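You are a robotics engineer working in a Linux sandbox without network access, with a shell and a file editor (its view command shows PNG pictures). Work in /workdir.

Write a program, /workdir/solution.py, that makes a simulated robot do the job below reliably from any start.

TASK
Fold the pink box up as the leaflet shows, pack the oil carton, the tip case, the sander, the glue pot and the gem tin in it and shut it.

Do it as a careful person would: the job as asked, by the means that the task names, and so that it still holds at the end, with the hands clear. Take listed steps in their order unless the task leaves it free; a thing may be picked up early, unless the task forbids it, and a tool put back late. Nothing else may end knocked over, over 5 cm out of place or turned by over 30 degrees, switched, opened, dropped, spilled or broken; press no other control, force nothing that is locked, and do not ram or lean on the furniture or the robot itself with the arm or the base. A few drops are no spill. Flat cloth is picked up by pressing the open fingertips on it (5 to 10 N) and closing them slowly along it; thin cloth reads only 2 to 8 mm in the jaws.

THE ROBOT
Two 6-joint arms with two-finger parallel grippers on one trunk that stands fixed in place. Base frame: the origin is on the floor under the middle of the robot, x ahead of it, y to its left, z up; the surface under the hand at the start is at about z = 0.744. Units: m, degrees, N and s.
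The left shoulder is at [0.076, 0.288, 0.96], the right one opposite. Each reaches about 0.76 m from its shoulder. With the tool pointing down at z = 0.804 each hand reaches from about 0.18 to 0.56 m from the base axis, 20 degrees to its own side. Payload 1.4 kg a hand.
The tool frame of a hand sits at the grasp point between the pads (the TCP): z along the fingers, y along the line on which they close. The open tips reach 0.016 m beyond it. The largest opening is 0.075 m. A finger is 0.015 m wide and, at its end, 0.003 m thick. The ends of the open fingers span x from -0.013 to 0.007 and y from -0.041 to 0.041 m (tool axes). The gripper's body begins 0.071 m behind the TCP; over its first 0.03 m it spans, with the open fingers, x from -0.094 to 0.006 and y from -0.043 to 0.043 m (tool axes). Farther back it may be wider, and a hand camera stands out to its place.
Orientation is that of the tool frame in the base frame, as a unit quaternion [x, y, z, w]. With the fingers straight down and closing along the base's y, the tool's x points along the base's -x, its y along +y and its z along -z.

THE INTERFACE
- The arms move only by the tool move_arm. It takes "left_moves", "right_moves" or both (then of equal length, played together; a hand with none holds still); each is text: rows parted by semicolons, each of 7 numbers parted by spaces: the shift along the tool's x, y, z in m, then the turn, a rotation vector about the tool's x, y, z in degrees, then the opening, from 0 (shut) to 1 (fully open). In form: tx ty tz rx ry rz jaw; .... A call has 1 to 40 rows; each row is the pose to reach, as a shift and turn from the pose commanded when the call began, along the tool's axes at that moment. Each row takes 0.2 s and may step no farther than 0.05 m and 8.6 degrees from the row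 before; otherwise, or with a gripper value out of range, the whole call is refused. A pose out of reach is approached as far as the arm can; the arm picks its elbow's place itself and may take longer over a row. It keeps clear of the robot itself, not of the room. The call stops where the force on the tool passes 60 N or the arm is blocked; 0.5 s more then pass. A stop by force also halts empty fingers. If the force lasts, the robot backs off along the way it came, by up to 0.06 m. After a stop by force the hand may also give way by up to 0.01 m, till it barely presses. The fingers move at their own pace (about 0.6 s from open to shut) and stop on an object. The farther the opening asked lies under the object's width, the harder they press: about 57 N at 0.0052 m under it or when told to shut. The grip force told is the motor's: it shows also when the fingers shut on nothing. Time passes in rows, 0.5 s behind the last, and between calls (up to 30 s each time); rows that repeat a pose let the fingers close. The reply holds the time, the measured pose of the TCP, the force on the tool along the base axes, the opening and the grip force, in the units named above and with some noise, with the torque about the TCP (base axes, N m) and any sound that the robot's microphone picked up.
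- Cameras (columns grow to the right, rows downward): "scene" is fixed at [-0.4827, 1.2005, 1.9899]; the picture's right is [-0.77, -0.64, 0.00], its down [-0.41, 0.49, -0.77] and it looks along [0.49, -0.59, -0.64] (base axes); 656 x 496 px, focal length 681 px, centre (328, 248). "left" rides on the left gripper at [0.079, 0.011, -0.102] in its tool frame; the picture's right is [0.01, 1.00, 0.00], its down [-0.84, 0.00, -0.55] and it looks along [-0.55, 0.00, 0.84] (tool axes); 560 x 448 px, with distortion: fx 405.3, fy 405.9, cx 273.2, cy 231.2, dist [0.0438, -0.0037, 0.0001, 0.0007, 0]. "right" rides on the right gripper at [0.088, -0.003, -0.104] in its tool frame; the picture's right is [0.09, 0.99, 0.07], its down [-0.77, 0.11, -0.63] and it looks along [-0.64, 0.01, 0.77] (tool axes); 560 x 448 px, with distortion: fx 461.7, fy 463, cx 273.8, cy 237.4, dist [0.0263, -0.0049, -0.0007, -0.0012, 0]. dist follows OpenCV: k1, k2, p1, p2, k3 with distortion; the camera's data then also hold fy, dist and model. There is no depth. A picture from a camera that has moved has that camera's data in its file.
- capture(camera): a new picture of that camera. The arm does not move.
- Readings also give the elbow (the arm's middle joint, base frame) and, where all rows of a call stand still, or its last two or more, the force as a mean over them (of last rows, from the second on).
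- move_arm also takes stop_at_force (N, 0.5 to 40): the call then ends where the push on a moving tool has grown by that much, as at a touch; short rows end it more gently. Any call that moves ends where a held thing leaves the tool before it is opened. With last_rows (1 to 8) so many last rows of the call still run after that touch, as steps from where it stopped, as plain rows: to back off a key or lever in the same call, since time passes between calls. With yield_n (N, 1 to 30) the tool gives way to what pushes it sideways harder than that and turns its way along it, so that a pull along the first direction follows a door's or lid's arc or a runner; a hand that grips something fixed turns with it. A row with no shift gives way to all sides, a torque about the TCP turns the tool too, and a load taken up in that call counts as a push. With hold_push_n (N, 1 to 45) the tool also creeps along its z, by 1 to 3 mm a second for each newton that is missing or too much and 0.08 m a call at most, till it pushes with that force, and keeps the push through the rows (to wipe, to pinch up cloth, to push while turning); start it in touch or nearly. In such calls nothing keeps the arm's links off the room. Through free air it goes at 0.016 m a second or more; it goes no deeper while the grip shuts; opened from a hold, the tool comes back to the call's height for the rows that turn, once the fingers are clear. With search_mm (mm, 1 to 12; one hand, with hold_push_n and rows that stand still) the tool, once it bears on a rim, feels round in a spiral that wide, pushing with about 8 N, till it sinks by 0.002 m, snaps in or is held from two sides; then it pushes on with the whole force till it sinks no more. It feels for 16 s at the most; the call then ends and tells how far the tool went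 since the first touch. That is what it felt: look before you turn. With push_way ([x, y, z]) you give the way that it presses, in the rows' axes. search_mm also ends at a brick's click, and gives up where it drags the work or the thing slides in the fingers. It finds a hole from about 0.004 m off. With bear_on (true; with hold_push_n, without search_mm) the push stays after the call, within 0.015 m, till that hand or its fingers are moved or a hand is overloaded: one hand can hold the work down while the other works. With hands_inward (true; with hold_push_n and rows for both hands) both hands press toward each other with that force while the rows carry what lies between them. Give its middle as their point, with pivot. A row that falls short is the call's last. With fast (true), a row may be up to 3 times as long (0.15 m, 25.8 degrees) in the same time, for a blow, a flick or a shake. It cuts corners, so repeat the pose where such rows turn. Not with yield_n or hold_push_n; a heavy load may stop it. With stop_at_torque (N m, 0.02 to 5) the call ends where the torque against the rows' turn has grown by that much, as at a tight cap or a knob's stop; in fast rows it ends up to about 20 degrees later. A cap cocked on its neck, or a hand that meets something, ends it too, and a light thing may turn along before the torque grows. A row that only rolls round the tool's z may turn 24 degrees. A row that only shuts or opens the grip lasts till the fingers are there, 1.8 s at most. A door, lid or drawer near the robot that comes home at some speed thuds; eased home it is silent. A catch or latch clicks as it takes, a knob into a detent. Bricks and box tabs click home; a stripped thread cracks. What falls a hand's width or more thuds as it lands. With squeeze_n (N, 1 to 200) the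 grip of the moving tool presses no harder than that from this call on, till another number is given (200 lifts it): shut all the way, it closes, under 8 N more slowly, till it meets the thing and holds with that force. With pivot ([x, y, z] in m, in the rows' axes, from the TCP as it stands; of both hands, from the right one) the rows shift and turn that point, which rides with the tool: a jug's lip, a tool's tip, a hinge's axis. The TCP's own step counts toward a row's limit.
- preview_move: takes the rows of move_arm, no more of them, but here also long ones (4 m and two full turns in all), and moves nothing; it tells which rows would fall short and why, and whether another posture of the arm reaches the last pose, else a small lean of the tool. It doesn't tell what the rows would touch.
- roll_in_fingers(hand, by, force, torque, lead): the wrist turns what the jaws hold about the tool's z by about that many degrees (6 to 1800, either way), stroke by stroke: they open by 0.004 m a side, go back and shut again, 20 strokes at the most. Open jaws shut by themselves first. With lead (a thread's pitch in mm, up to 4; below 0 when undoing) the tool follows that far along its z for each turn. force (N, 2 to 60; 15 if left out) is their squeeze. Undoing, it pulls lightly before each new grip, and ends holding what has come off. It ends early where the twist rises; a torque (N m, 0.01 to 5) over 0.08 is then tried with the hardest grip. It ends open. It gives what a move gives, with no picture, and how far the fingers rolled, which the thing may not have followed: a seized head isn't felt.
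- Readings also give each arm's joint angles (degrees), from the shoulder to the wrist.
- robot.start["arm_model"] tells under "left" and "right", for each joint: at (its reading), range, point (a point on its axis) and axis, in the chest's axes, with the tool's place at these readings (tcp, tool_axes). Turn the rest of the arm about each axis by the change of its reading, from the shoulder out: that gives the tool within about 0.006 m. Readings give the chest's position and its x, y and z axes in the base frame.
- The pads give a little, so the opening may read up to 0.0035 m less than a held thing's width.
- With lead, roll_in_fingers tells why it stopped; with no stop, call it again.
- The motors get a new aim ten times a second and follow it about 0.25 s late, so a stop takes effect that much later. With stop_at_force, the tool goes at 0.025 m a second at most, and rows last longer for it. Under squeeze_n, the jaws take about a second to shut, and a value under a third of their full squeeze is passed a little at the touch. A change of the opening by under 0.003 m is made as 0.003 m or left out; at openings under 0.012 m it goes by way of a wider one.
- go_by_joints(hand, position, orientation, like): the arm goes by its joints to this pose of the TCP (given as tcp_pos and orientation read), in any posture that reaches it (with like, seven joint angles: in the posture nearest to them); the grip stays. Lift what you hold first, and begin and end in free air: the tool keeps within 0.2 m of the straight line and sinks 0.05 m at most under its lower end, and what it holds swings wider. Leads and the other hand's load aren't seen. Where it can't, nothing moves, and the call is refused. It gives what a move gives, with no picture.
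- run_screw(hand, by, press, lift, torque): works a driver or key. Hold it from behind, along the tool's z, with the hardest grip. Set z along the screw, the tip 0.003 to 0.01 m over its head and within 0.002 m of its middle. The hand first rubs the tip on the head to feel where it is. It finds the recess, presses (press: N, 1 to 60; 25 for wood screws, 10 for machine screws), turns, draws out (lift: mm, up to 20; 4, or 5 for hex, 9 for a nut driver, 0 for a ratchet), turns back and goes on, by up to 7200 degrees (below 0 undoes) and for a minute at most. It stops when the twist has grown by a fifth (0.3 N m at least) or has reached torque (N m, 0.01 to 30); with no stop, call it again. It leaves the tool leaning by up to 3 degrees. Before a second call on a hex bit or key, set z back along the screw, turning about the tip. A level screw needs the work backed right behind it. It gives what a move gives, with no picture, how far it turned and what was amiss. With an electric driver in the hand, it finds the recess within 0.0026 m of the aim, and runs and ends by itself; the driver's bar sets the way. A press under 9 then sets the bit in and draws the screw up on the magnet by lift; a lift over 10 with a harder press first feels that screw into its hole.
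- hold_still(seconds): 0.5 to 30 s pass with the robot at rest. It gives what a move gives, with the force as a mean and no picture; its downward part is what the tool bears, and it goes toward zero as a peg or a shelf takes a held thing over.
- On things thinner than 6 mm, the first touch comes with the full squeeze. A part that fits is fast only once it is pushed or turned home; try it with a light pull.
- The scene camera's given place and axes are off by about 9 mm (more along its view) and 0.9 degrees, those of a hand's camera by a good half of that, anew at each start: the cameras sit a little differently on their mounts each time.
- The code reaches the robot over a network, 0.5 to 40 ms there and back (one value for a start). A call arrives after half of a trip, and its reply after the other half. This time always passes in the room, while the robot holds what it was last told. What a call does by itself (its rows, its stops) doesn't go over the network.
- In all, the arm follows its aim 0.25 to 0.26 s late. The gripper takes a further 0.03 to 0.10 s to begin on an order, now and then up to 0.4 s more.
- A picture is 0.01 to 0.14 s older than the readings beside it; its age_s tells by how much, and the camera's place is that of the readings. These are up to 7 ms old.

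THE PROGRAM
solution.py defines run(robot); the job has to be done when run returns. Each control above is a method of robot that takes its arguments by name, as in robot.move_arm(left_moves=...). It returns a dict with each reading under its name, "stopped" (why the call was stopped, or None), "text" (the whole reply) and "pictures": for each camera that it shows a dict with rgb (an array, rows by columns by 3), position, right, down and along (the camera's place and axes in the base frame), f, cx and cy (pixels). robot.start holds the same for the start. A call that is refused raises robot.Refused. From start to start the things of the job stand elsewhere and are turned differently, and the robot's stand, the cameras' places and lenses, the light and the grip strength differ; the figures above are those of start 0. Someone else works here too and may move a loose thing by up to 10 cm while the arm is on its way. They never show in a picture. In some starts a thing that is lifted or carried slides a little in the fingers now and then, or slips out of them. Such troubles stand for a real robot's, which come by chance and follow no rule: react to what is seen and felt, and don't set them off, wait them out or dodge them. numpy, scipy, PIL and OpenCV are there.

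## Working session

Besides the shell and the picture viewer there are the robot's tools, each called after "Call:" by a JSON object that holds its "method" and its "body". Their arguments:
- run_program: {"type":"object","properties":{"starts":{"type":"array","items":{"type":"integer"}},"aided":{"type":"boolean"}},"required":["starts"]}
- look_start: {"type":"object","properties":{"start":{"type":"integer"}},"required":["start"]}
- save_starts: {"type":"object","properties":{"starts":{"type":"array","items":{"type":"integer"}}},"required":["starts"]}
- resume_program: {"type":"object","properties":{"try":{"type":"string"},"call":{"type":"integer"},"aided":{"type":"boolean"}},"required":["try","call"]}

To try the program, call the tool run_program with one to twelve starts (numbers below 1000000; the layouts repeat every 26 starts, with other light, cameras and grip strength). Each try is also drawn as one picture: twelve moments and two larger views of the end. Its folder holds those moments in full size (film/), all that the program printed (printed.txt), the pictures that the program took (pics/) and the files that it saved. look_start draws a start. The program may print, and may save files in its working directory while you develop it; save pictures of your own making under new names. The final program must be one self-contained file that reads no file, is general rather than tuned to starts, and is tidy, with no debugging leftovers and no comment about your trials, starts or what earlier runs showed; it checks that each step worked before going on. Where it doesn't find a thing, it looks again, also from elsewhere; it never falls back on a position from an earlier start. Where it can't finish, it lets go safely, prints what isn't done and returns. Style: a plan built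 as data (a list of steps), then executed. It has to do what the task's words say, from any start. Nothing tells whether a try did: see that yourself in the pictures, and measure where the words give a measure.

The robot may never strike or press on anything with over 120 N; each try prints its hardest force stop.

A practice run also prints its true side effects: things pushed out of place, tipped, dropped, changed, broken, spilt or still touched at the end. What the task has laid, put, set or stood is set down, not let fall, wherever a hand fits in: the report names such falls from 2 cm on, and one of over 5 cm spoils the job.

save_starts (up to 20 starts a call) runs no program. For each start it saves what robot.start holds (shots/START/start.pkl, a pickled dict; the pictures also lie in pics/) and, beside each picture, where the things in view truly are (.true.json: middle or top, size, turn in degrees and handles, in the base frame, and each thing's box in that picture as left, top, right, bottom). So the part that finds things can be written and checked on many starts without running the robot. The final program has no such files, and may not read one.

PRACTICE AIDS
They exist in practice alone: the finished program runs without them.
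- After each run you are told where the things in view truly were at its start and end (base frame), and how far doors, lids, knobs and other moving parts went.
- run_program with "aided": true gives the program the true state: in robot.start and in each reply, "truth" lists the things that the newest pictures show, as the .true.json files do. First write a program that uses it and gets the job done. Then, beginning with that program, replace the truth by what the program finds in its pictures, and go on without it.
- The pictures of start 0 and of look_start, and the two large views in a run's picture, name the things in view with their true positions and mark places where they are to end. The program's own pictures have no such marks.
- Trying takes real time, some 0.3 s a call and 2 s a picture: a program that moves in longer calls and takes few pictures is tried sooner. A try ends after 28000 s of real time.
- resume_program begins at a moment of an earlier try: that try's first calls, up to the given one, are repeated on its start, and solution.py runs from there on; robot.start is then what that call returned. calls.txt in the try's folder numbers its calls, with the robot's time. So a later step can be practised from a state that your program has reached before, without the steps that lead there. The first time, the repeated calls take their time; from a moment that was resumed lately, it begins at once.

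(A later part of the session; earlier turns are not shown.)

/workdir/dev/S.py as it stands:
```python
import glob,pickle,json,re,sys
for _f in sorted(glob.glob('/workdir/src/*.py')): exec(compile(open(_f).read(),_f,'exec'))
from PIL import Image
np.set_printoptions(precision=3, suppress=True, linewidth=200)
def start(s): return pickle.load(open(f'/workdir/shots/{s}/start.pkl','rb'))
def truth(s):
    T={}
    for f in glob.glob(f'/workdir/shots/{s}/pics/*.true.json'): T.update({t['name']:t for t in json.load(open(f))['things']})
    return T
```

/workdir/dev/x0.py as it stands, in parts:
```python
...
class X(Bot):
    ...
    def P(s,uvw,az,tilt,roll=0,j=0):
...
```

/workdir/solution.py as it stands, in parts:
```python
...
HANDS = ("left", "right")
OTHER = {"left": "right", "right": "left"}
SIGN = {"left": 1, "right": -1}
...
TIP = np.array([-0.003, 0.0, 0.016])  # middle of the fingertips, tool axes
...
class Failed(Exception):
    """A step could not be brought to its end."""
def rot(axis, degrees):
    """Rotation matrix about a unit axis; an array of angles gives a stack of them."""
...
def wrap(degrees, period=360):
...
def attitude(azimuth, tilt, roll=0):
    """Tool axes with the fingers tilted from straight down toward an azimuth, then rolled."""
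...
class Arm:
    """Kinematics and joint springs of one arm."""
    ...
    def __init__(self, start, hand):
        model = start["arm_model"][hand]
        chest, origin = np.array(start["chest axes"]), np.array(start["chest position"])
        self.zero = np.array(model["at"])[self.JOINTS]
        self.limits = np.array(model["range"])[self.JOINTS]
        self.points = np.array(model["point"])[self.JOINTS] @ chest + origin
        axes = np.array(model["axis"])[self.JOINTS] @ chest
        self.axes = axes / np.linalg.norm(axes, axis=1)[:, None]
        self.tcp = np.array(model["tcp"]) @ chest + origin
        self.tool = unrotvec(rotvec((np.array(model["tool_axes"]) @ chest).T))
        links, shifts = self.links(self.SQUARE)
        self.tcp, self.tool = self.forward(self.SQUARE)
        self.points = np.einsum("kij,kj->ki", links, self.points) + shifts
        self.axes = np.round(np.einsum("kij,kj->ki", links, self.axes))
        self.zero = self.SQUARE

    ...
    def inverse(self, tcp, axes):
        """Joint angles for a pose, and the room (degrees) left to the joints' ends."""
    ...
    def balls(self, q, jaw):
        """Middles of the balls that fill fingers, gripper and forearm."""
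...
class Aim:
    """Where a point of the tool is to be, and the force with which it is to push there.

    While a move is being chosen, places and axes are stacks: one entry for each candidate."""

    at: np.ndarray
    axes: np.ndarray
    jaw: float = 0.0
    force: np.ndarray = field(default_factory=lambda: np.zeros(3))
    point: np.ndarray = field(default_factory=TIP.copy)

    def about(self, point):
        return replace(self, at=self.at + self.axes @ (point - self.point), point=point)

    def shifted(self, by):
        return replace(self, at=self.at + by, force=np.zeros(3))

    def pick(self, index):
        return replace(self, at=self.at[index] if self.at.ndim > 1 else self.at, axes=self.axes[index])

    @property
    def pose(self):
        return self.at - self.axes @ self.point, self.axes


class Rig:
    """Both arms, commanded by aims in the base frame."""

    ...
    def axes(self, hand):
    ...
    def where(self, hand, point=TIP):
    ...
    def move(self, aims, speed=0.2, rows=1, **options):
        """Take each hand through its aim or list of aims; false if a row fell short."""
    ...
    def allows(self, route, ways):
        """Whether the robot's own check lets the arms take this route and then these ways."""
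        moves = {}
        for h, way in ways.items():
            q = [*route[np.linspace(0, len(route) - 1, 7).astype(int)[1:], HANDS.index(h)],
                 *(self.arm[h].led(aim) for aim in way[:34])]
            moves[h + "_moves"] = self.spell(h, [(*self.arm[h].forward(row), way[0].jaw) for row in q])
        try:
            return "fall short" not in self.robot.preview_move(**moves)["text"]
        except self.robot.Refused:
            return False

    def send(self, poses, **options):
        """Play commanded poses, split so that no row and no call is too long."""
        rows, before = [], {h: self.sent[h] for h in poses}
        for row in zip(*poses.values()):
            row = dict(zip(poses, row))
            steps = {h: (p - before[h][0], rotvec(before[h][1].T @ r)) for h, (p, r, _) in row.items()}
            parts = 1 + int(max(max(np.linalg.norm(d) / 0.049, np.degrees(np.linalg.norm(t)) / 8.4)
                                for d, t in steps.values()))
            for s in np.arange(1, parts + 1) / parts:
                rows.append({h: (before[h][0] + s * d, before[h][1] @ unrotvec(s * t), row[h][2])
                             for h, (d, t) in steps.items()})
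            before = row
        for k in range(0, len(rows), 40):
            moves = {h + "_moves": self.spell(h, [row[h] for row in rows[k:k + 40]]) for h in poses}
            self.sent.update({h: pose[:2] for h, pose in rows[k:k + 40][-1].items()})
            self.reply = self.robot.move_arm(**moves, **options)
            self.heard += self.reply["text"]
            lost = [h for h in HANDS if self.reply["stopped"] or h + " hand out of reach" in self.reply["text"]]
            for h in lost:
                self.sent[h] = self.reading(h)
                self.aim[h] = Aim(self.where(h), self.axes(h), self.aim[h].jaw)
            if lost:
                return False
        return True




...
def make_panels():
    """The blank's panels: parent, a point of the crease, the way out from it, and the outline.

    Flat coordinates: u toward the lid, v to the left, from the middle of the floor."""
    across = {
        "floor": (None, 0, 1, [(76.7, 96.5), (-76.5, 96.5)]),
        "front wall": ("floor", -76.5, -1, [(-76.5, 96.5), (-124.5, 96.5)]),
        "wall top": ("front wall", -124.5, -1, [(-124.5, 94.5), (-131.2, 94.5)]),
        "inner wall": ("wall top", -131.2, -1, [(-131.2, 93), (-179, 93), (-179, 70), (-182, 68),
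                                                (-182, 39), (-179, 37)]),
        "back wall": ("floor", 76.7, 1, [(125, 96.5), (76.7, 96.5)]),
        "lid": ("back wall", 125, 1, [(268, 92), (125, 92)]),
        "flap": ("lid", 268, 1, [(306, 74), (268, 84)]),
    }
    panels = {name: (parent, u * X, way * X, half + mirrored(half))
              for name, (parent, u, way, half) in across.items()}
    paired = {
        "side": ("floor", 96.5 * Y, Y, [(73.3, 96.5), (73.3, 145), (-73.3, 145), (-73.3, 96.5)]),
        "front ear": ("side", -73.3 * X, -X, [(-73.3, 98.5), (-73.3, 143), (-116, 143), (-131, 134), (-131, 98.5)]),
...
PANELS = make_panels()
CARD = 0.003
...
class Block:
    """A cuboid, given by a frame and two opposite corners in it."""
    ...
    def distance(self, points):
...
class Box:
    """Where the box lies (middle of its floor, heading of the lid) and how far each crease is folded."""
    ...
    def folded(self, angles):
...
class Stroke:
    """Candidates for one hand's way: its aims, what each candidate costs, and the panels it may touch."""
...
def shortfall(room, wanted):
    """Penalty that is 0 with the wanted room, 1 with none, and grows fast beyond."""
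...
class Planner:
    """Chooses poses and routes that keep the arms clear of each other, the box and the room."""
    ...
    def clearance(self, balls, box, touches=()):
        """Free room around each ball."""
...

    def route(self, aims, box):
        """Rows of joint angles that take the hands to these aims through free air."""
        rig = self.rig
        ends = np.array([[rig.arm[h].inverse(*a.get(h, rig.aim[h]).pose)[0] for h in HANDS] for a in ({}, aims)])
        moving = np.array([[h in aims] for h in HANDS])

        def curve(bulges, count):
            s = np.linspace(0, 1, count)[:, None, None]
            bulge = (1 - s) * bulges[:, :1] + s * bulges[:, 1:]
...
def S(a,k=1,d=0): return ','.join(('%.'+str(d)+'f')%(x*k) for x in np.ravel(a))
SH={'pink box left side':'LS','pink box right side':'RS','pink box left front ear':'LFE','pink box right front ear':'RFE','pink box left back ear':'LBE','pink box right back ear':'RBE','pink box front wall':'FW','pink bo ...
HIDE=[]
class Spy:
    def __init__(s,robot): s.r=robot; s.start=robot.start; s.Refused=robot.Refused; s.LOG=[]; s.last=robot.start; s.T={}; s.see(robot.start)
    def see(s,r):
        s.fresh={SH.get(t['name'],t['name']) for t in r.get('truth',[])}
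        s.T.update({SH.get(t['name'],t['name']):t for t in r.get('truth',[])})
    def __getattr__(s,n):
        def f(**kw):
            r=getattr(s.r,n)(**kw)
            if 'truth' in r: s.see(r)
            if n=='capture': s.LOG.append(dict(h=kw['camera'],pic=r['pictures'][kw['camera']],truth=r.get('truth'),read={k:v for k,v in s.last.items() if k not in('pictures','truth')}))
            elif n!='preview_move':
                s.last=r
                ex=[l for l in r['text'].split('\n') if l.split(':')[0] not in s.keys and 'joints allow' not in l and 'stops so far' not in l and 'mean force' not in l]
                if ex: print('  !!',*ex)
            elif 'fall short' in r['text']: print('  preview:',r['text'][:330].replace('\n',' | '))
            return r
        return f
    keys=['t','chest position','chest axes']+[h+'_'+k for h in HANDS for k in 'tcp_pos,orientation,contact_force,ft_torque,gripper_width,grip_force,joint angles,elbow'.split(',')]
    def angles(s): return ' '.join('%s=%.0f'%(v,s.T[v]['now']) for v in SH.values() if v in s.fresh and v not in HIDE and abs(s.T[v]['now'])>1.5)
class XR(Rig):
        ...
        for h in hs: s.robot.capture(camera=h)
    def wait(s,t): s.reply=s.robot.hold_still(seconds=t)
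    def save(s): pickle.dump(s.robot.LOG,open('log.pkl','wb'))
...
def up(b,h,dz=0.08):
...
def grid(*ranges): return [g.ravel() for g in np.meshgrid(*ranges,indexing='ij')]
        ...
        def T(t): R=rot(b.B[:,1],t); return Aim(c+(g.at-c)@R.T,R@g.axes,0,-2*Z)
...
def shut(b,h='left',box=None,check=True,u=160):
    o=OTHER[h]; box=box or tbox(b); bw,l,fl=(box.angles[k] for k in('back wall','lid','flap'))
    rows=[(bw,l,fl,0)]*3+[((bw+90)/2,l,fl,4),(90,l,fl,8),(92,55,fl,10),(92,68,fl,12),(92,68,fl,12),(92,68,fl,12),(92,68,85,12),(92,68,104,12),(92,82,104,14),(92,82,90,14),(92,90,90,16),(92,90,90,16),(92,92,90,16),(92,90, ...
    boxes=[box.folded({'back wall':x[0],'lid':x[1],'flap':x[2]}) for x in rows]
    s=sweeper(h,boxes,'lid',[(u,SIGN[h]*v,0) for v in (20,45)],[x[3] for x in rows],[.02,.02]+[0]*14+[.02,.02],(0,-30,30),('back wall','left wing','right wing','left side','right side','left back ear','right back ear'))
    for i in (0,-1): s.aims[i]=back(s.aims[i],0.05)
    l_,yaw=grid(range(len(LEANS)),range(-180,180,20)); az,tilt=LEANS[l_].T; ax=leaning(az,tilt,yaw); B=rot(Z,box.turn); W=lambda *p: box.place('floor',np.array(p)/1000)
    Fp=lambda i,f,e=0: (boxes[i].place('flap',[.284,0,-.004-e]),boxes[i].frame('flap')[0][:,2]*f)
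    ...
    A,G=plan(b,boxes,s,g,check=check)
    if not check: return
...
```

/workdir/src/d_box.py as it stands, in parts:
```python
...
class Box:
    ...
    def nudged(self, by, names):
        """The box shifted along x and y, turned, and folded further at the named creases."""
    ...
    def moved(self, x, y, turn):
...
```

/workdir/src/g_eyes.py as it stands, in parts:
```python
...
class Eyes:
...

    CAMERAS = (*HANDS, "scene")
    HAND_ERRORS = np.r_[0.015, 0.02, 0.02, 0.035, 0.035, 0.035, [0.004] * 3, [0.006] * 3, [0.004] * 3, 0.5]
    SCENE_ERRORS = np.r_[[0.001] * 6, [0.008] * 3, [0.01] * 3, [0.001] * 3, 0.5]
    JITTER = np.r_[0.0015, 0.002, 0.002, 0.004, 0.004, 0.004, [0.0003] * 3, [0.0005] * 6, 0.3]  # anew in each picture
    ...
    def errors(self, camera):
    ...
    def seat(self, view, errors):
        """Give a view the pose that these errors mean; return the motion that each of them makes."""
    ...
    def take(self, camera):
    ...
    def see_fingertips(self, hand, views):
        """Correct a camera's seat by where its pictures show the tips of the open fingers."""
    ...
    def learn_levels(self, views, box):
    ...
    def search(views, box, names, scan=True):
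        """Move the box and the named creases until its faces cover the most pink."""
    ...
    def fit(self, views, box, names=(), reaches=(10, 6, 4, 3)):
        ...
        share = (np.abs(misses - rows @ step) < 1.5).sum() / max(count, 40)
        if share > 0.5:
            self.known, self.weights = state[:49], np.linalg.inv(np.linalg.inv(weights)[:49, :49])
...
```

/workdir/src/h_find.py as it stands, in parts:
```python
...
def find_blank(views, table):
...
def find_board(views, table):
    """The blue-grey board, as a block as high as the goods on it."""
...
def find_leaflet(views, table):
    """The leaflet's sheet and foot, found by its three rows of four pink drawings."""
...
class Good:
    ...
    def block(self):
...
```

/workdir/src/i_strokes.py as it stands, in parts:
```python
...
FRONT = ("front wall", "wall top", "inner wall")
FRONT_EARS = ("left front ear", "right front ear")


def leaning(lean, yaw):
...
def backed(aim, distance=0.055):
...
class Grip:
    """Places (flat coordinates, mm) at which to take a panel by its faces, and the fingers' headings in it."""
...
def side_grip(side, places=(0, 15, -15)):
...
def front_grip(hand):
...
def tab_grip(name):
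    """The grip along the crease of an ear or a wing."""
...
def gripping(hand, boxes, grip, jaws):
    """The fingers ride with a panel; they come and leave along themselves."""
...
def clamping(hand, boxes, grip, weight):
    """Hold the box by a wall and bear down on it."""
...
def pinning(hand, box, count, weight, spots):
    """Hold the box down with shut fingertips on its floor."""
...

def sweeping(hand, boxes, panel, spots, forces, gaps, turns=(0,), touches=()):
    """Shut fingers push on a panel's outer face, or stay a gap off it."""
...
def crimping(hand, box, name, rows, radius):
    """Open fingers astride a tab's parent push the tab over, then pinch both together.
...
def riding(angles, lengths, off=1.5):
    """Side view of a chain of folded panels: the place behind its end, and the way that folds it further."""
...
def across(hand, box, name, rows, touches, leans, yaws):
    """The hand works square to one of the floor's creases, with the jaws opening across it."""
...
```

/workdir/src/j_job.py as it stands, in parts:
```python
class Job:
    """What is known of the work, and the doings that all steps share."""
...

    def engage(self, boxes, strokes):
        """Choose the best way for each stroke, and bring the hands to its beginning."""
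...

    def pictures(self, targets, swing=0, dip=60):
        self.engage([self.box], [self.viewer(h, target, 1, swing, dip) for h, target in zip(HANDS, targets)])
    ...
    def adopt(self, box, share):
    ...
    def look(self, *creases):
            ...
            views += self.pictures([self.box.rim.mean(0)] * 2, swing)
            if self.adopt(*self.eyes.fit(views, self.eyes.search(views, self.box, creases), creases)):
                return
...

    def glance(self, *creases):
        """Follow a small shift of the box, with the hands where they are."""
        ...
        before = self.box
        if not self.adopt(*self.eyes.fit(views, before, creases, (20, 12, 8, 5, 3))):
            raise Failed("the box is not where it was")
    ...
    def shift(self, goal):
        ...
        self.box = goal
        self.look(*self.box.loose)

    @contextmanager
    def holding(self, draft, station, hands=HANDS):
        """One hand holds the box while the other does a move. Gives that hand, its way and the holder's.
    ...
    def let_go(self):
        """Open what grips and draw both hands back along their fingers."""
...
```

```bash
cd /workdir && python3 - <<'E'
def sub(f,a,b):
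    s=open(f).read(); assert s.count(a)==1,(f,a,s.count(a)); open(f,'w').write(s.replace(a,b))
open('dev/ed.py','w').write('''def sub(f,a,b):
    import glob; f=glob.glob('/workdir/src/'+f+'_*.py')[0] if len(f)==1 else f
    s=open(f).read(); assert s.count(a)==1,(f,a,s.count(a)); open(f,'w').write(s.replace(a,b))
def redef(f,name,new):
    import glob,re; f=glob.glob('/workdir/src/'+f+'_*.py')[0] if len(f)==1 else f
    s=open(f).read(); m=re.search(r'^( *)(def|class) '+name+r'\\b',s,re.M); ind=len(m[1])
    e=re.compile(r'\\n+(?= {0,%d}\\S)'%ind).search(s,m.end()); j=e.start() if e else len(s.rstrip('\\n'))
    open(f,'w').write(s[:m.start()]+new.strip('\\n')+s[j:] if new else s[:m.start()].rstrip('\\n')+s[j:])
''')
exec(open('dev/ed.py').read())
sub('g','    CAMERAS = (*HANDS, "scene")\n','    CAMERAS = (*HANDS, "scene")\n    ENOUGH = 0.45  # share of the edges that a good fit explains\n')
sub('g','if share > 0.5:','if share > self.ENOUGH:')
sub('i','def sweeping(','''def sliding(hand, boxes):
    """Open fingertips press on the flat blank and take it along."""
    azimuth, tilt, roll = grid(range(-180, 180, 10), (0, 10, 20, 30, 45), (0, 180))
    aims = [Aim(box.place("floor", [0.04, 0, CARD / 2]), attitude(azimuth + box.turn, tilt, roll), 1, -12 * Z) for box in boxes]
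    for k, height in ((0, 0.07), (1, 0.012), (-2, 0.012), (-1, 0.07)):
        aims[k] = aims[k].shifted(height * Z)
    return Stroke(hand, aims, (tilt / 100) ** 2, tuple(PANELS))


def sweeping(''')
sub('e','    def route(self','''    def crowding(self, box, poses, front):
        """Penalty for the box at poses (x, y, heading) near other things or over the table's edge."""
        places = np.concatenate([poses[..., :2], np.full_like(poses[..., :1], box.origin[2])], -1)
        rim = (box.rim - box.origin) @ rot(Z, box.turn - poses[..., 2]) + places[..., None, :]
        room = np.min([block.distance(rim).min(-1) for block in self.obstacles.values()], 0)
        return shortfall(room, 0.03) + shortfall(poses[..., 0] - front - 0.04, 0.03)

    def path(self, box, goal, front):
        """States of the box on a free way over the table, and how much worse that is than its ends."""
        ends = np.array([[*b.origin[:2], b.turn] for b in (box, goal)])
        s = np.linspace(0, 1, 9)[:, None]
        bulges = np.c_[tuple(grid((0, -0.03, 0.03, -0.06), (0, -0.03, 0.03), (0, -12, 12)))]
        poses = ends[0] + s * (ends[1] - ends[0]) + 4 * s * (1 - s) * bulges[:, None]
        bad = self.crowding(box, poses, front)
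        price = bad.max(1) - bad[:, [0, -1]].max(1)
        best = np.argmin(price + np.abs(bulges) @ [2, 2, 0.005])
        return [box.moved(*pose) for pose in poses[best]], price[best]

    def stations(self, box, wish, front):
        """Free places for the box, spreading out from the wished one."""
        poses = np.c_[tuple(grid(np.arange(0.3, 0.53, 0.02), np.arange(0, 0.31, 0.02), range(-60, 81, 10)))]
        bad, scale = self.crowding(box, poses, front), np.array([0.04, 0.07, 20])
        score = np.linalg.norm((poses - wish) / scale, axis=1) + 4 * bad + 100 * (bad > 0.7)
        for _ in range(16):
            best = np.argmin(score)
            if score[best] < 100 and self.path(box, box.moved(*poses[best]), front)[1] < 1.5:
                yield box.moved(*poses[best])
            score += 3 * np.exp(-(((poses - poses[best]) / scale) ** 2).sum(1))

    def route(self''')
sub('j','        self.look(*self.box.loose)\n','        self.look()\n')
sub('j','    def engage(self','''    @property
    def loose(self):
        """The creases that are bent, and not locked by the front wall's tabs."""
        locked = LOCKED if "front wall" in self.achieved else ()
        return [name for name, angle in self.box.angles.items() if abs(angle) > 3 and name not in locked]

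    def engage(self''')
sub('j','''            if self.adopt(*self.eyes.fit(views, self.eyes.search(views, self.box, creases), creases)):''','''            box = self.eyes.search(views, self.box, creases)
            if self.adopt(*self.eyes.fit(views, box, sorted({*creases, *self.loose}))):''')
sub('j','def glance(self, *creases):','def glance(self):')
sub('j','fit(views, before, creases, (20','fit(views, before, self.loose, (20')
sub('i','FRONT_EARS = ("left front ear", "right front ear")\n','FRONT_EARS = ("left front ear", "right front ear")\nLOCKED = FRONT + FRONT_EARS + ("left side", "right side")\n')
E
cat > src/k_fold.py <<'E'


MIDDLE = [(u, v, 0) for u in (-40, 0, 40) for v in (-60, -30, 0, 30, 60)]  # places to pin the floor


def survey(job, _):
    """Find the blank and what stands around it, and learn the cameras' errors from its outline."""
    eyes, planner = job.eyes, job.planner
    views = [eyes.take("scene")]
    planner.obstacles |= find_leaflet(views, TABLE) or {}
    for swing, y in ((-30, -0.25), (20, -0.08)):
        views += job.pictures([(0.45, y + 0.35, TABLE), (0.45, y, TABLE)], swing, 70)
    blank = find_blank(views, TABLE)
    if not blank:
        raise Failed("no blank in sight")
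    job.box = blank
    for shots in (((0, 60), (35, 75), (-35, 75)), ((45, 50), (-45, 50))):
        close = [view for shot in shots for view in job.pictures([job.box.origin] * 2, *shot)]
        if not job.adopt(*eyes.fit(close, job.box, reaches=(40, 30, 20, 12, 8, 5, 3, 3))):
            raise Failed("the blank's outline is unclear")
        eyes.learn_levels(close, job.box)
        views += close
    for hand in HANDS:
        eyes.see_fingertips(hand, [view for view in views if view.camera == hand])
    job.look()
    for view in views:
        eyes.seat(view, eyes.known[eyes.errors(view.camera)])
    board, leaflet = find_board(views, planner.table), find_leaflet(views[::3][:3], planner.table)
    if not board or not leaflet:
        raise Failed("board or leaflet not in sight")
    planner.obstacles = {"board": board, **leaflet}
    job.front = job.box.rim[:, 0].min()
    return True


def catch_side(job, name):
    """Catch a flat side's edge with a fingertip and prise it up, in two strokes."""
    strokes = ((8, 18, (10, *[13] * 9, 16, 18, 18)), (22, 16, (10, 18, 18, 18, 18)))
    sign = PANELS[name].way[1]

    def rows(tilt, push, rises):
        return [Row((-57, 50), tilt, 45), Row((-57, 13), tilt, 45), Row((-57, 0), tilt, 45, (0, -3.5)),
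                Row((-50, 0), tilt, 45, (1, -0.7)), Row((-46, 0), tilt, 45, (2.5, -0.7)),
                Row((-46, 0), tilt, 45, (5, -2)), Row((-46, 0), tilt, 45, (push, -4)),
                *(Row((-46, rise), tilt, 45, (push, 0)) for rise in rises),
                Row((-39, 20), tilt, 45), Row((-68, 30), 25, 45)]

    def draft(box, hand):
        stroke = across(hand, box, name, rows(*strokes[0]) + rows(*strokes[1]), (), (-20, -10, 0, 10, 20), (0,))
        spots = [(u, sign * v, 0) for u in (-30, 0, 30) for v in (-20, 10, 40)]
        return [box] * len(stroke.aims), [stroke, pinning(OTHER[hand], box, len(stroke.aims), 22, spots)]

    with job.holding(draft, (0.37, 0.07, 0)) as (hand, way, hold):
        for stroke in strokes:
            count = len(rows(*stroke))
            aims, way = way[:count], way[count:]
            job.rig.move({hand: aims[:3]}, 0.06)
            level = (job.rig.where(hand) - aims[2].at) * Z
            aims = [replace(aim, at=aim.at + level) for aim in aims]
            against = [replace(hold[3], force=hold[3].force - 0.6 * aim.force * (1 - Z)) for aim in aims]
            job.rig.move({hand: aims[3:7], OTHER[hand]: against[3:7]}, rows=3)
            job.rig.move({hand: aims[7:], OTHER[hand]: against[7:]}, 0.2)


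def sweep_side(job, name):
    """Push a raised side well past upright and keep it there, so that it springs back to upright."""
    def arc(angle, push=0, radius=36.5):
        place, normal = riding([angle], [radius], 4)
        return Row(place, 30, 0, push * normal)

    def draft(box, hand):
        rows = [Row((-66, 60), 30), Row((-62, 6), 30), arc(15), *(arc(angle, 5) for angle in (45, 70, 90, 110, 130)),
                arc(148, 18), *(arc(angle, 0, 38.5) for angle in (135, 110, 90, 70)), Row((-25, 90), 30)]
        boxes = [box.folded({name: angle}) for angle in [box.angles[name]] * 4 + [70, 90, 110, 130, 148, 135, 110, 90, 85, 85]]
        spots = [(u, -PANELS[name].way[1] * v, 0) for u in (-30, 0, 30) for v in (-10, 20, 50)]
        return boxes, [across(hand, box, name, rows, (), range(-45, 46, 15), (-15, 0, 15)),
                       pinning(OTHER[hand], box, len(rows), 20, spots)]

    with job.holding(draft, (0.37, 0.07, 0)) as (hand, way, _):
        job.rig.move({hand: way[:9]}, 0.06)
        job.rig.wait(8)
        job.rig.move({hand: way[9:]})
    job.box = job.box.folded({name: 85})


def fold_side(job, name):
    ears = [ear for ear in PANELS if PANELS[ear].parent == name]
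    if job.box.angles[name] < 20:
        catch_side(job, name)
        job.look(name)
    if job.box.angles[name] >= 20:
        sweep_side(job, name)
        job.box = job.box.folded(dict.fromkeys(ears, -10))
        job.look(name)
    return job.box.angles[name] > 76


def roll_tab(job, name, peak, station):
    """Take an ear or a wing by its faces and turn it about its crease."""
    rest = 0.58 * peak + 2

    def draft(box, hand):
        angles = [box.angles[name]] * 2 + [*np.linspace(box.angles[name], peak, 5), (peak + rest) / 2] + [rest] * 3
        boxes = [box.folded({name: angle}) for angle in angles]
        return boxes, [gripping(hand, boxes, tab_grip(name), [0.45] * 2 + [0] * 7 + [0.4] * 2),
                       pinning(OTHER[hand], box, len(boxes), 15, MIDDLE)]

    with job.holding(draft, station) as (hand, way, _):
        job.rig.move({hand: way[:3]}, rows=4)
        job.expect(hand, 0.001, 0.0035, "the fingers missed the " + name)
        job.rig.move({hand: way[3:7]}, 0.06, 4)
        job.rig.wait(4)
        job.rig.move({hand: way[7:]}, rows=3)
    job.box = job.box.folded({name: rest})


def crimp_tab(job, name, radius, push, seconds, station):
    """Pinch a half-folded tab flat on its parent, so that it springs back to square."""
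    gap = radius + 0.014

    def draft(box, hand):
        now = min(box.angles[name], 80)
        rows = [(now, gap, 0, 0.012), (now, gap, 0, 0.012), ((now + 95) / 2, gap, 0.7 * push, 0), (95, gap, push, 0),
                (125, gap, 1.2 * push, 0), (150, 0, 0.5 * push, 0), (140, gap, 0, 0), (110, gap, 0, 0),
                (80, gap, 0, 0.005), (80, gap, 0, 0.005)]
        return ([box.folded({name: row[0]}) for row in rows],
                [crimping(hand, box, name, rows, radius), pinning(OTHER[hand], box, len(rows), 14 + push, MIDDLE)])

    with job.holding(draft, station) as (hand, way, _):
        job.rig.move({hand: way[:5]}, 0.06)
        job.rig.move({hand: way[5]}, rows=4 + 5 * seconds)
        both = 0.0033 < job.rig.gap(hand) < 0.007
        job.rig.move({hand: way[6:]}, rows=2)
    job.box = job.box.folded({name: 90 if both else 60})
    return both


def fold_ear(job, name):
    station = (0.38, 0.07, 0)
    if job.box.angles[name] < 28:
        roll_tab(job, name, 65, station)
        job.look()
    crimped = crimp_tab(job, name, 0.032, 1.5, 1 + ("back" in name), station)
    job.look(*[name] * (not crimped))
    return crimped


def fold_wing(job, name):
    station = (0.32, 0.05, 0)
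    if job.box.angles[name] < 62:
        roll_tab(job, name, 130, station)
        job.look()
    crimped = crimp_tab(job, name, 0.024, 7, 2, station)
    job.look(*[name] * (not crimped))
    return crimped


def front_draft(rows, box, hand):
    """One hand clamps a side while the other works across the front wall."""
    boxes = [box] * 3 + [box.folded(dict.fromkeys(LOCKED, 90))] * (len(rows) - 3)
    return boxes, [across(hand, box, "front wall", rows, FRONT + FRONT_EARS, range(-45, 46, 15), (-15, 0, 15)),
                   clamping(OTHER[hand], boxes, side_grip(OTHER[hand], (10, 0)), 15)]


def raise_front(job):
    """Tip the box by its side to get a fingertip under the front's edge, then sweep that up."""
    def edge(angle, push, depth, tilt):
        return Row(riding([angle], [102.5], 0)[0] + [2 + depth * np.tan(np.radians(tilt)), -depth], tilt, 45, (push, 0))

    rows = [Row((-118, 70), 18, 45), Row((-116, 3), 18, 45), Row((-100, 1), 18, 45, (1, 0)), Row((-95, 1), 18, 45, (3, 0)),
            edge(12, 6, 18, 18), edge(20, 7, 18, 18), edge(30, 7, 18, 18), edge(45, 4, 18, 18), edge(60, 3, 18, 15),
            edge(75, 2, 20, 15), edge(88, 2, 24, 15), edge(60, 0, 24, 15), edge(35, 0, 15, 15), Row((-100, 100), 15, 45)]
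    with job.holding(partial(front_draft, rows), (0.47, 0.08, 0)) as (hand, way, hold):
        job.rig.move({OTHER[hand]: hold[3].shifted(0.04 * Z)}, 0.06)
        job.rig.move({hand: way[:4]}, 0.06, 3)
        job.rig.move({OTHER[hand]: hold[3]}, 0.06)
        job.rig.move({hand: way[4:]}, 0.06, 3)
    job.box = job.box.folded({"front wall": 42})


def lock_front(job):
    """Roll the inner wall over the ears, then pinch and rock the double wall till its tabs click."""
    now = [job.box.angles[name] for name in FRONT]

    def inner(angles, tilt, gap, push, inward=0, off=1.5):
        angles = [angles[0], *np.maximum(angles[1:], now[1:])]
        place, normal = riding(angles, [48, 6.7, 31], off)
        return Row(place - [3 * (sum(angles) < 170), 0], tilt, gap, push * normal + [inward, 0], 1)

    def pinch(tilt, gap=0, push=0, place=(3, 27)):
        return Row(place, tilt, gap, (0, -push), 1)

    first = inner(now, 20, 0, 0, off=20)
    rolling = [replace(first, place=first.place + [-15, 50]), first, inner(now, 20, 0, 1), inner((65, 2, 2), 20, 0, 2),
               inner((85, 5, 5), 20, 0, 3), inner((91, 14, 12), 20, 0, 5), inner((91, 30, 14), 20, 20, 5),
               inner((91, 50, 12), 20, 40, 4), inner((91, 70, 12), 15, 55, 5, 2), inner((91, 90, 12), 10, 55, 6, 2),
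               inner((91, 100, 22), 5, 55, 8, 3)]
    rows = rolling + [pinch(0, place=(10, 27)), pinch(0, place=(5, 27)),
                      pinch(14), pinch(0, push=3), pinch(-18, push=3), pinch(0, 22), pinch(14, 22),
                      pinch(0, 75), pinch(0, 75, place=(3, 90))]
    rig, clicks = job.rig, job.rig.clicks
    with job.holding(partial(front_draft, rows), (0.47, 0.08, 0)) as (hand, way, _):
        extra = 0
        for aim in way[:len(rolling)]:
            extra *= 0.7
            for _ in range(8):
                rig.move({hand: replace(aim, force=aim.force - extra * Z)}, 0.06, 3)
                lag = (rig.where(hand) - aim.at)[2]
                if aim.force[2] > -3.9 or lag < 0.004:
                    break
                extra = min(extra + 400 * lag, 18)
        rig.move({hand: way[-9:-7]}, 0.06, 8)
        for _ in range(5):
            home = rig.clicks > clicks
            rig.move({hand: way[-7:-2]}, 0.06, 7)
            if home:
                break
        rig.move({hand: way[-2:]}, rows=3)
    return rig.clicks > clicks


def fold_front(job, name):
    if job.box.angles[name] < 25:
        raise_front(job)
        job.look(name)
    if job.box.angles[name] >= 25 and lock_front(job):
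        job.achieved.add(name)
        job.box = job.box.folded(dict.fromkeys(LOCKED, 90))
    job.look(*FRONT * (name not in job.achieved))
    return name in job.achieved


def raise_back(job):
    """Lift the tray to get fingertips under a wing, and carry the back wall and the lid up on them."""
    def draft(box, hand):
        lifted = replace(box, origin=box.origin + 0.07 * Z)
        states = [(18, 0), (18, 0), (35, 10), (60, 10), (88, 12), (91, 35), (91, 50), (75, 45), (50, 35), (50, 35)]
        boxes = [box] * 4 + [lifted] * 3 + [box.folded({"back wall": wall, "lid": lid}) for wall, lid in states]
        hold = clamping(OTHER[hand], boxes, front_grip(OTHER[hand]), 12)
        hold.aims[4:8] = [aim.shifted(0) for aim in hold.aims[4:8]]
        stroke = sweeping(hand, [lifted] * 4 + boxes[4:], hand + " wing", [(u, SIGN[hand] * 100, 0) for u in (230, 200)],
                          [0] * 7 + [1, 2, 4, 2, 2, 4, 3, 0, 0, 0], [0.035] * 6 + [0.03] + [0] * 10)
        for k in (0, 1, 2, 3, 4, -1):
            stroke.aims[k] = backed(stroke.aims[k], 0.07)
        return boxes, [stroke, hold]

    with job.holding(draft, (0.35, 0.1, 0)) as (hand, way, hold):
        job.rig.move({hand: way[4:14], OTHER[hand]: hold[4:14]}, rows=4)
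        job.rig.wait(4)
        job.rig.move({hand: way[14:]}, rows=4)
    job.box = job.box.folded({"back wall": 46, "lid": 27})


def crease_lid(job):
    """Take a wing by its edge and bend the lid with it, so that the lid stays upright."""
    def draft(box, hand):
        states = [(55, 40), (55, 65), (52, 88), (50, 48), (50, 48), (50, 48)]
        boxes = [box] * 3 + [box.folded({"back wall": wall, "lid": lid}) for wall, lid in states]
        grip = Grip(hand + " wing", [(u, SIGN[hand] * 105, 0) for u in (215, 235, 195)], -90 * SIGN[hand], touches=("lid",))
        return boxes, [gripping(hand, boxes, grip, [0.6] * 2 + [0] * 5 + [0.4] * 2),
                       clamping(OTHER[hand], boxes, front_grip(OTHER[hand]), 8)]

    with job.holding(draft, (0.37, 0.1, 0)) as (hand, way, _):
        job.rig.move({hand: way[:3]}, rows=4)
        job.expect(hand, 0.001, 0.0035, "the fingers missed the wing")
        job.rig.move({hand: way[3:6]}, 0.06, 4)
        job.rig.wait(4)
        job.rig.move({hand: way[6:]}, rows=3)
    job.box = job.box.folded({"back wall": 49, "lid": 44})


def fold_back(job, name):
    if job.box.angles[name] < 25:
        raise_back(job)
        job.look(name, "lid")
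    if job.box.angles[name] >= 25:
        crease_lid(job)
        job.look(name, "lid")
    return job.box.angles[name] + job.box.angles["lid"] > 78


def fold_flap(job, name):
    """Take the flap by its faces and turn it in, leaning the lid back to spare the wrist."""
    def draft(box, hand):
        angles = [box.angles[name]] * 2 + [*np.linspace(box.angles[name], 115, 5), 90, 68, 68, 68]
        boxes = [box.folded({name: angle}).nudged([0, 0, 0, -lean, -lean], ["back wall", "lid"])
                 for angle, lean in zip(angles, (0, 0, 0, 5, 10, 15, 20, 20, 0, 0, 0))]
        grip = Grip(name, [(281, v, 0) for v in (0, 30, -30, 55, -55)], 180, 70, ("lid",))
        return boxes, [gripping(hand, boxes, grip, [0.45] * 2 + [0] * 7 + [0.4] * 2),
                       pinning(OTHER[hand], box, len(boxes), 15, MIDDLE)]

    with job.holding(draft, (0.39, 0.1, 5)) as (hand, way, _):
        job.rig.move({hand: way[:3]}, rows=4)
        job.expect(hand, 0.001, 0.0035, "the fingers missed the flap")
        job.rig.move({hand: way[3:7]}, 0.06, 4)
        job.rig.wait(6)
        job.rig.move({hand: way[7:]}, rows=3)
    job.box = job.box.folded({name: 65})
    job.look("back wall", "lid", name)
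    return job.box.angles[name] > 45
E
cat > src/z_run.py <<'E'


@dataclass
class Step:
    """An attempt on a subject; it is repeated until it reports that it has worked."""

    title: str
    attempt: callable
    subject: str
    tries: int = 4


PLAN = [
    Step("find the", survey, "blank"),
    *(Step("fold up the", fold_side, f"{side} side", 6) for side in HANDS),
    *(Step("fold in the", fold_ear, f"{side} {end} ear") for side in HANDS[::-1] for end in ("front", "back")),
    Step("fold and lock the", fold_front, "front wall"),
    Step("raise the", fold_back, "back wall"),
    *(Step("fold in the", fold_wing, f"{side} wing") for side in HANDS),
    Step("fold in the", fold_flap, "flap"),
]


def carry_out(job, step):
    for _ in range(step.tries):
        try:
            if step.subject in job.achieved or step.attempt(job, step.subject):
                job.achieved.add(step.subject)
                return True
        except (Failed, job.rig.robot.Refused) as trouble:
            print(f"{step.subject}: {trouble}")
            job.recover(step.subject)
    return False


def run(robot):
    job = Job(robot)
    for number, step in enumerate(PLAN):
        if not carry_out(job, step):
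            job.let_go()
            print("Not done:", "; ".join(f"{step.title} {step.subject}" for step in PLAN[number:]))
            return
    print("The box is folded, packed and shut.")
E
cat >> src/j_job.py <<'E'

    def expect(self, hand, least, most, complaint):
        if not least < self.rig.gap(hand) < most:
            raise Failed(complaint)

    def recover(self, subject):
        self.let_go()
        with suppress(Failed):
            if self.front is not None:
                self.look(*{subject} & set(PANELS))
E
cat > dev/h.py <<'E'

# ---------------- dev harness ----------------
import builtins, pickle, time, base64, zlib, traceback
np.set_printoptions(precision=4, suppress=True, linewidth=200)
_f=open('log.txt','w')
def print(*a): builtins.print(*a,file=_f,flush=True)
def S(a,k=1,d=0): return ','.join(('%.'+str(d)+'f')%(x*k) for x in np.ravel(a))
SH={'left side':'LS','right side':'RS','left front ear':'LFE','right front ear':'RFE','left back ear':'LBE','right back ear':'RBE','front wall':'FW','wall top':'WT','inner wall':'IW','back wall':'BW','lid':'LID','left wing':'LW','right wing':'RW','flap':'FL'}
def tname(n): return n.replace('pink box ','').replace('lid wing','wing').replace('lid flap','flap')
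class D: state=None; stop=None; verbose=(); snap=(); step=None; job=None; log=[]; states={}; then=None; tries=None
def plain(o):
    if type(o).__name__ in ('Box','Block','Aim','Good'): return ('@',type(o).__name__,{k:plain(getattr(o,k)) for k in o.__dataclass_fields__})
    if isinstance(o,dict): return {k:plain(v) for k,v in o.items()}
    return o.copy() if isinstance(o,(np.ndarray,set,list)) else o
def fancy(o):
    if isinstance(o,tuple) and len(o)==3 and isinstance(o[0],str) and o[0]=='@': return globals()[o[1]](**fancy(o[2]))
    if isinstance(o,dict): return {k:fancy(v) for k,v in o.items()}
    return o.copy() if isinstance(o,(np.ndarray,set,list)) else o
def getstate(j): return {n:{k:plain(v) for k,v in vars(o).items() if k not in ('rig','eyes','planner','robot','reply','arm','random')} for n,o in dict(j=j,rig=j.rig,eyes=j.eyes,planner=j.planner).items()}
def setstate(j,s):
    for n,o in dict(j=j,rig=j.rig,eyes=j.eyes,planner=j.planner).items(): vars(o).update(fancy(s[n]))
    for h in HANDS: j.rig.arm[h].shift=j.eyes.known[j.eyes.errors(h)][12:15]
class Spy:
    keys=['t','chest position','chest axes']+[h+'_'+k for h in HANDS for k in 'tcp_pos,orientation,contact_force,ft_torque,gripper_width,grip_force,joint angles,elbow'.split(',')]
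    def __init__(s,robot): s.r=robot; s.start=dict(robot.start); s.Refused=robot.Refused; s.last=robot.start; s.T={}; s.n=0; s.when={}; s.moved=0; s.see(robot.start)
    def see(s,r):
        for t in r.get('truth',[]): s.T[tname(t['name'])]=t; s.when[tname(t['name'])]=s.n
    def fresh(s,k): return s.when.get(k,-1)>=s.moved
    def __getattr__(s,n):
        def f(**kw):
            s.n+=1; r=getattr(s.r,n)(**kw)
            if n in ('move_arm','hold_still'): s.moved=s.n
            s.see(r)
            if n=='capture': D.log.append(dict(n=s.n,h=kw['camera'],pic={k:v for k,v in r['pictures'][kw['camera']].items() if k!='rgb'},truth=r.get('truth'),read={k:v for k,v in s.last.items() if k not in('pictures','truth')},state=getstate(D.job),step=D.step))
            elif n!='preview_move':
                s.last=r
                ex=[l for l in r['text'].split('\n') if l.split(':')[0] not in s.keys and 'joints allow' not in l and 'stops so far' not in l and 'mean force' not in l]
                if ex: print('  !!',s.n,*[e[:110] for e in ex])
            elif 'fall short' in r['text']: print('  .preview:',r['text'][:200].replace('\n',' | '))
            return r
        return f
def wrapm(cls,name):
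    def deco(g):
        f=getattr(cls,name); setattr(cls,name,lambda *a,**k: g(f,*a,**k)); return g
    return deco
SEEN={}
def tangles(sp,est=None):
    out=[]
    for k,a in SH.items():
        t=sp.T[k]['now'] if sp.fresh(k) else None; e=est[k] if est else None
        old=SEEN.get((k,est is None),(0,0))
        if (t is not None and abs(t-old[0])>2.5) or (est and abs(e-old[1])>2.5):
            SEEN[k,est is None]=(old[0] if t is None else t,e); out.append(a+'='+('%.0f/'%e if est else '')+('?' if t is None else '%.0f'%t))
    return ' '.join(out)
@wrapm(Job,'adopt')
def _(f,j,box,share):
    sp=j.rig.robot; t=sp.T.get('pink box'); d=''
    if t and sp.fresh('pink box'): d='d %s,%.1f'%(S(box.origin-t['centre'],1000),wrap(box.turn-t['yaw']-90))+(' tilt%d'%t['tilt'] if t['tilt']>1 else '')
    print('  %s v%d %.2f (%s,%.0f)'%(traceback.extract_stack()[-3].name,len(D.log),share,S(box.origin[:2],1000),box.turn),d,tangles(sp,box.angles)); return f(j,box,share)
@wrapm(Planner,'ranking')
def _(f,p,boxes,strokes):
    r=f(p,boxes,strokes); D.costs.append(r[0][0]); return r
D.costs=[]
@wrapm(Job,'stand')
def _(f,j,draft,*a):
    D.costs=[]; t=time.process_time(); D.move=getattr(draft,'__qualname__','front').split('.')[0]; print(' >',D.move,'#%d'%j.rig.robot.n); r=f(j,draft,*a); print('  .stand',r,S(D.costs[:24],1,1),'%.0fs'%(time.process_time()-t)); return r
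D.move=None
@wrapm(Job,'shift')
def _(f,j,goal): print('  shift to',S(goal.origin[:2],1000),'%.0f'%goal.turn); m=D.move; D.move='shift'; f(j,goal); D.move=m
@wrapm(Rig,'move')
def _(f,rig,aims,*a,**k):
    if D.move not in D.verbose: return f(rig,aims,*a,**k)
    W={h:w if isinstance(w,list) else [w] for h,w in aims.items()}; box=D.job.box; B=rot(Z,box.turn); sp=rig.robot
    for i in range(max(map(len,W.values()))):
        f(rig,{h:w[min(i,len(w)-1)] for h,w in W.items()},*a,**k)
        for c in D.snap: sp.capture(camera=list(W)[0] if c=='hand' else c)
        print('    %d'%sp.n,*['%s %s e%s g%.1f'%(h[0],S((rig.aim[h].about(TIP).at-box.origin)@B,1000),S((rig.where(h,rig.aim[h].point)-rig.aim[h].at)@B,1000),rig.gap(h)*1000) for h in W],tangles(sp))
@wrapm(Rig,'travel')
def _(f,rig,route,aims):
    f(rig,route,aims)
    for h in aims:
        e=rig.where(h)-rig.aim[h].about(TIP).at
        if np.linalg.norm(e)>0.012: print('  off',h,S(e,1000))
def mark(j): D.states[j.rig.robot.n]=getstate(j)
@wrapm(Job,'look')
def _(f,j,*a,**k): f(j,*a,**k); mark(j)
def run(robot):
    sp=Spy(robot)
    if D.state:
        n,st,start=pickle.loads(zlib.decompress(base64.b85decode(D.state))); sp.n=n; now=sp.start; sp.start=start
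    j=D.job=Job(sp)
    if D.state: j.rig.reply=now; setstate(j,st)
    try:
        for step in PLAN:
            if step.subject==D.stop: break
            if step.subject in j.achieved: continue
            D.step=step.subject; mark(j); print('==',step.subject,'#%d t%.0f cpu%.0f'%(sp.n,sp.last['t'],time.process_time()))
            if not carry_out(j,replace(step,tries=D.tries or step.tries)): print('GAVE UP',step.subject); j.let_go(); D.then=None; break
        mark(j); print('== end #%d t%.0f cpu%.0f'%(sp.n,sp.last['t'],time.process_time()))
        if D.then: D.then(j); mark(j); print('== then #%d'%sp.n)
    except Exception: print(traceback.format_exc()[-700:])
    start={k:({c:{a:b for a,b in p.items() if a!='rgb'} for c,p in v.items()} if k=='pictures' else v) for k,v in sp.start.items() if k!='truth'}
    pickle.dump(dict(log=D.log,states=D.states,start=start),open('log.pkl','wb'))
E
cat > dev/mk.py <<'E'
"""python3 dev/mk.py [RUN:CALL] ['python settings' | file.py]..."""
import sys,glob,pickle,zlib,base64,re,os
os.chdir('/workdir'); s=''.join(open(f).read() for f in sorted(glob.glob('src/*.py')))
if sys.argv[1:]!=['final']:
    s+=open('dev/h.py').read()
    for a in sys.argv[1:]:
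        if re.fullmatch(r'\w+:\d+',a):
            r,n=a.split(':'); L=pickle.load(open('runs/%s/log.pkl'%r,'rb'))
            if int(n) not in L['states']: sys.exit(str(list(L['states'])))
            s+='D.state=%r\n'%base64.b85encode(zlib.compress(pickle.dumps((int(n),L['states'][int(n)],L['start']))))
        else: s+=(open(a).read() if a.endswith('.py') else a)+'\n'
open('solution.py','w').write(s); compile(s,'solution.py','exec')
E
cat > dev/dry.py <<'E'
"""kinematic dry run: python3 dev/dry.py START.. ; perfect robot and eyes"""
import os,sys; os.environ['OMP_NUM_THREADS']=os.environ['OPENBLAS_NUM_THREADS']='1'
exec(open('/workdir/dev/S.py').read()); import time
class Fake:
    class Refused(Exception): pass
    def __init__(s,n): s.start=start(n); s.r={k:v for k,v in s.start.items()}; s.r.update(stopped=None,text='click')
    def move_arm(s,**kw):
        s.r=dict(s.r)
        for h in HANDS:
            rows=kw[h+'_moves'].split(';'); v=np.array(rows[-1].split(),float); R=Rotation.from_quat(s.r[h+'_orientation'])
            s.r[h+'_tcp_pos']=s.r[h+'_tcp_pos']+R.apply(v[:3]); s.r[h+'_orientation']=(R*Rotation.from_rotvec(np.radians(v[3:6]))).as_quat(); s.r[h+'_gripper_width']=max(v[6]*.075,.0034)
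        s.r['t']+=.2*len(rows)+.5; return s.r
    def hold_still(s,seconds): s.r['t']+=seconds; return s.r
    def preview_move(s,**kw): return {'text':''}
    def capture(s,camera): return s.start
def S(a,k=1,d=0): return ','.join(('%.'+str(d)+'f')%(x*k) for x in np.ravel(a))
def world(n):
    j=Job(Fake(n)); T=truth(n); b=T['pink box']; j.adopt(Box(np.array(b['centre']),wrap(b['yaw']+90)),1); z=j.planner.table; j.front=j.box.rim[:,0].min()
    V=[j.eyes.take(c) for c in ('scene','right')]; t=T.get('kit goods board')
    if t: sz=np.array(t['size'])/2*[1,1,0]; board=Block(rot(Z,t['yaw']),np.r_[t.get('centre',t.get('top'))[:2],z],-sz,sz+(BOARD+GOOD)*Z)
    else: board=find_board(V,z)
    if n==3: board=Block(rot(Z,52),np.array([.41,-.135,z]),-np.array([.15,.06,0]),np.array([.15,.06,.024]))
    j.planner.obstacles={'board':board,**find_leaflet(V[:1],z)}; j.achieved.add('blank'); j.T=T; return j
def look(j,*names):
    for k in names:
        if 'side' in k and j.box.angles[k]<20: j.box=j.box.folded({k:40})
Job.look=look; Job.glance=lambda j:None
OUT=[]; _e=Job.engage; _s=Job.shift; _r=Planner.ranking; _st=Job.stand
def ranking(p,*a): r=_r(p,*a); p.c=r[0][0]; p.n=getattr(p,'n',0)+1; return r
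def engage(j,boxes,strokes):
    try: return _e(j,boxes,strokes)
    finally: OUT.append('%s%.1f'%(strokes[0].hand[0],j.planner.c))
def shift(j,g): OUT.append('[%s,%.0f'%(S(g.origin[:2],100),g.turn)); _s(j,g); OUT[-1]+=']'
Planner.ranking,Job.engage,Job.shift=ranking,engage,shift
def why(j,boxes,strokes):
    c,ways=j.planner.ranking(boxes,strokes)[0]; B={}; P=j.planner; print('cost %.2f'%c)
    for s in strokes:
        h=s.hand; arm=j.rig.arm[h]; out=[]; B[h]=[]
        for a,box in zip(ways[h],boxes):
            q,room=arm.inverse(*a.pose); bl=arm.balls(q,a.jaw); B[h].append(bl); cl=P.clearance(bl,box,s.touches); J=np.minimum(q-arm.limits[:,0],arm.limits[:,1]-q)
            out.append((room,J.argmin()+1 if abs(J.min()-room)<1e-6 else 0,cl.min()*1000,cl.argmin(),1000*min((k.distance(bl)-Arm.RADII).min() for k in P.BODY)))
        o=np.array(out); i,k,m=o[:,0].argmin(),o[:,2].argmin(),o[:,4].argmin()
        print('   ',h,'z',S(ways[h][1].axes[:,2],1,1),'x',S(ways[h][1].axes[:,0],1,1),'room %.0f J%d @%d'%(o[i,0],o[i,1],i),'clear %.0f ball%d @%d'%(o[k,2],o[k,3],k),'body %.0f @%d'%(o[m,4],m))
    if len(B)>1: g=P.gap(*map(np.array,B.values())); print('    gap %.0f @%d'%(g.min()*1000,g.argmin()))
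    return ways
def dry(n):
    j=world(n); t=time.time(); OUT.clear()
    for step in PLAN[1:]:
        OUT.append('|'+''.join(w[0] for w in step.subject.upper().split()))
        try: step.attempt(j,step.subject)
        except Failed as e: OUT.append('FAIL'); j.box=j.box.folded({'back wall':49,'lid':44} if step.subject=='back wall' else dict.fromkeys(FRONT if step.subject=='front wall' else [step.subject],88))
        j.achieved.add(step.subject)
    print(n,*OUT,'n%d cpu%.0f t%.0f'%(j.planner.n,time.time()-t,j.rig.reply['t']),flush=True)
if __name__=='__main__' and sys.argv[0].endswith('dry.py'):
    import multiprocessing as mp; mp.Pool(2).map(dry,list(map(int,sys.argv[1:])),1)
E
timeout 570 python3 dev/dry.py 15 0
```

```text
15 |LS l0.1 l0.0 |RS r0.0 r0.0 |RFE r0.0 r0.0 |RBE r0.0 r0.0 |LFE l0.0 l0.0 |LBE l0.0 l0.1 |FW l0.7 l0.4 |BW [44,10,-20 l0.0] r3.9 r0.1 |LW [32,6,0 l0.3] l1.1 l0.4 |RW r1.3 r1.1 |F r0.8 n121 cpu228 t502
0 |LS l0.1 l0.0 |RS r0.1 r0.0 |RFE [38,8,0 l0.0] r0.0 r0.1 |RBE r0.0 r0.0 |LFE l0.0 l0.1 |LBE l0.0 l0.0 |FW [46,8,0 r0.0] r0.2 r0.2 |BW [40,18,-20 l0.0] r4.0 r0.1 |LW [32,6,0 r0.3] l1.0 l0.4 |RW r1.1 r1.1 |F r0.5 n133 cpu239 t521
```

```bash
cd /workdir && python3 dev/mk.py 'D.stop="right side"; D.tries=2' && cat > tmp/d1.py <<'E'
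exec(open('/workdir/dev/dry.py').read())
import cProfile,pstats
class Got(Exception): pass
def getdraft(f,j,*a):
    def st(j,draft,*r): raise Got(draft)
    o=Job.stand; Job.stand=st
    try: f(j,*a)
    except Got as g: return g.args[0]
    finally: Job.stand=o
j=world(15); j.box=j.box.folded(dict.fromkeys(LOCKED+('left back ear','right back ear'),90)).moved(.35,.1,0)
d=getdraft(raise_back,j); why(j,*d(j.box,'right'))
d=getdraft(roll_tab,j,'left back ear',65,0)
cProfile.run("j.planner.ranking(*d(j.box,'left'))",'/tmp/prof'); pstats.Stats('/tmp/prof').sort_stats('tottime').print_stats(8)
E
python3 tmp/d1.py | cut -c1-150
```

```text
cost 4.17
    right z 0.1,0.8,-0.5 x -1.0,0.1,-0.1 room 19 J0 @5 clear 3 ball9 @10 body 70 @10
    left z 0.0,-0.3,-0.9 x -0.0,-0.9,0.3 room 15 J6 @1 clear -3 ball37 @13 body 52 @1
    gap 116 @13
Mon Jan  4 17:15:11 2027    /tmp/prof

         74369 function calls in 1.557 seconds

   Ordered by: internal time
   List reduced from 145 to 8 due to restriction <8>

   ncalls  tottime  percall  cumtime  percall filename:lineno(function)
       12    0.555    0.046    0.640    0.053 /workdir/src/e_plan.py:44(gap)
     1386    0.334    0.000    0.334    0.000 {method 'reduce' of 'numpy.ufunc' objects}
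      572    0.138    0.000    0.559    0.001 /workdir/src/d_box.py:83(distance)
       24    0.105    0.004    0.177    0.007 /workdir/src/b_arm.py:53(inverse)
      507    0.074    0.000    0.099    0.000 /workdir/src/a_head.py:29(rot)
       44    0.031    0.001    0.072    0.002 /workdir/src/b_arm.py:100(balls)
```

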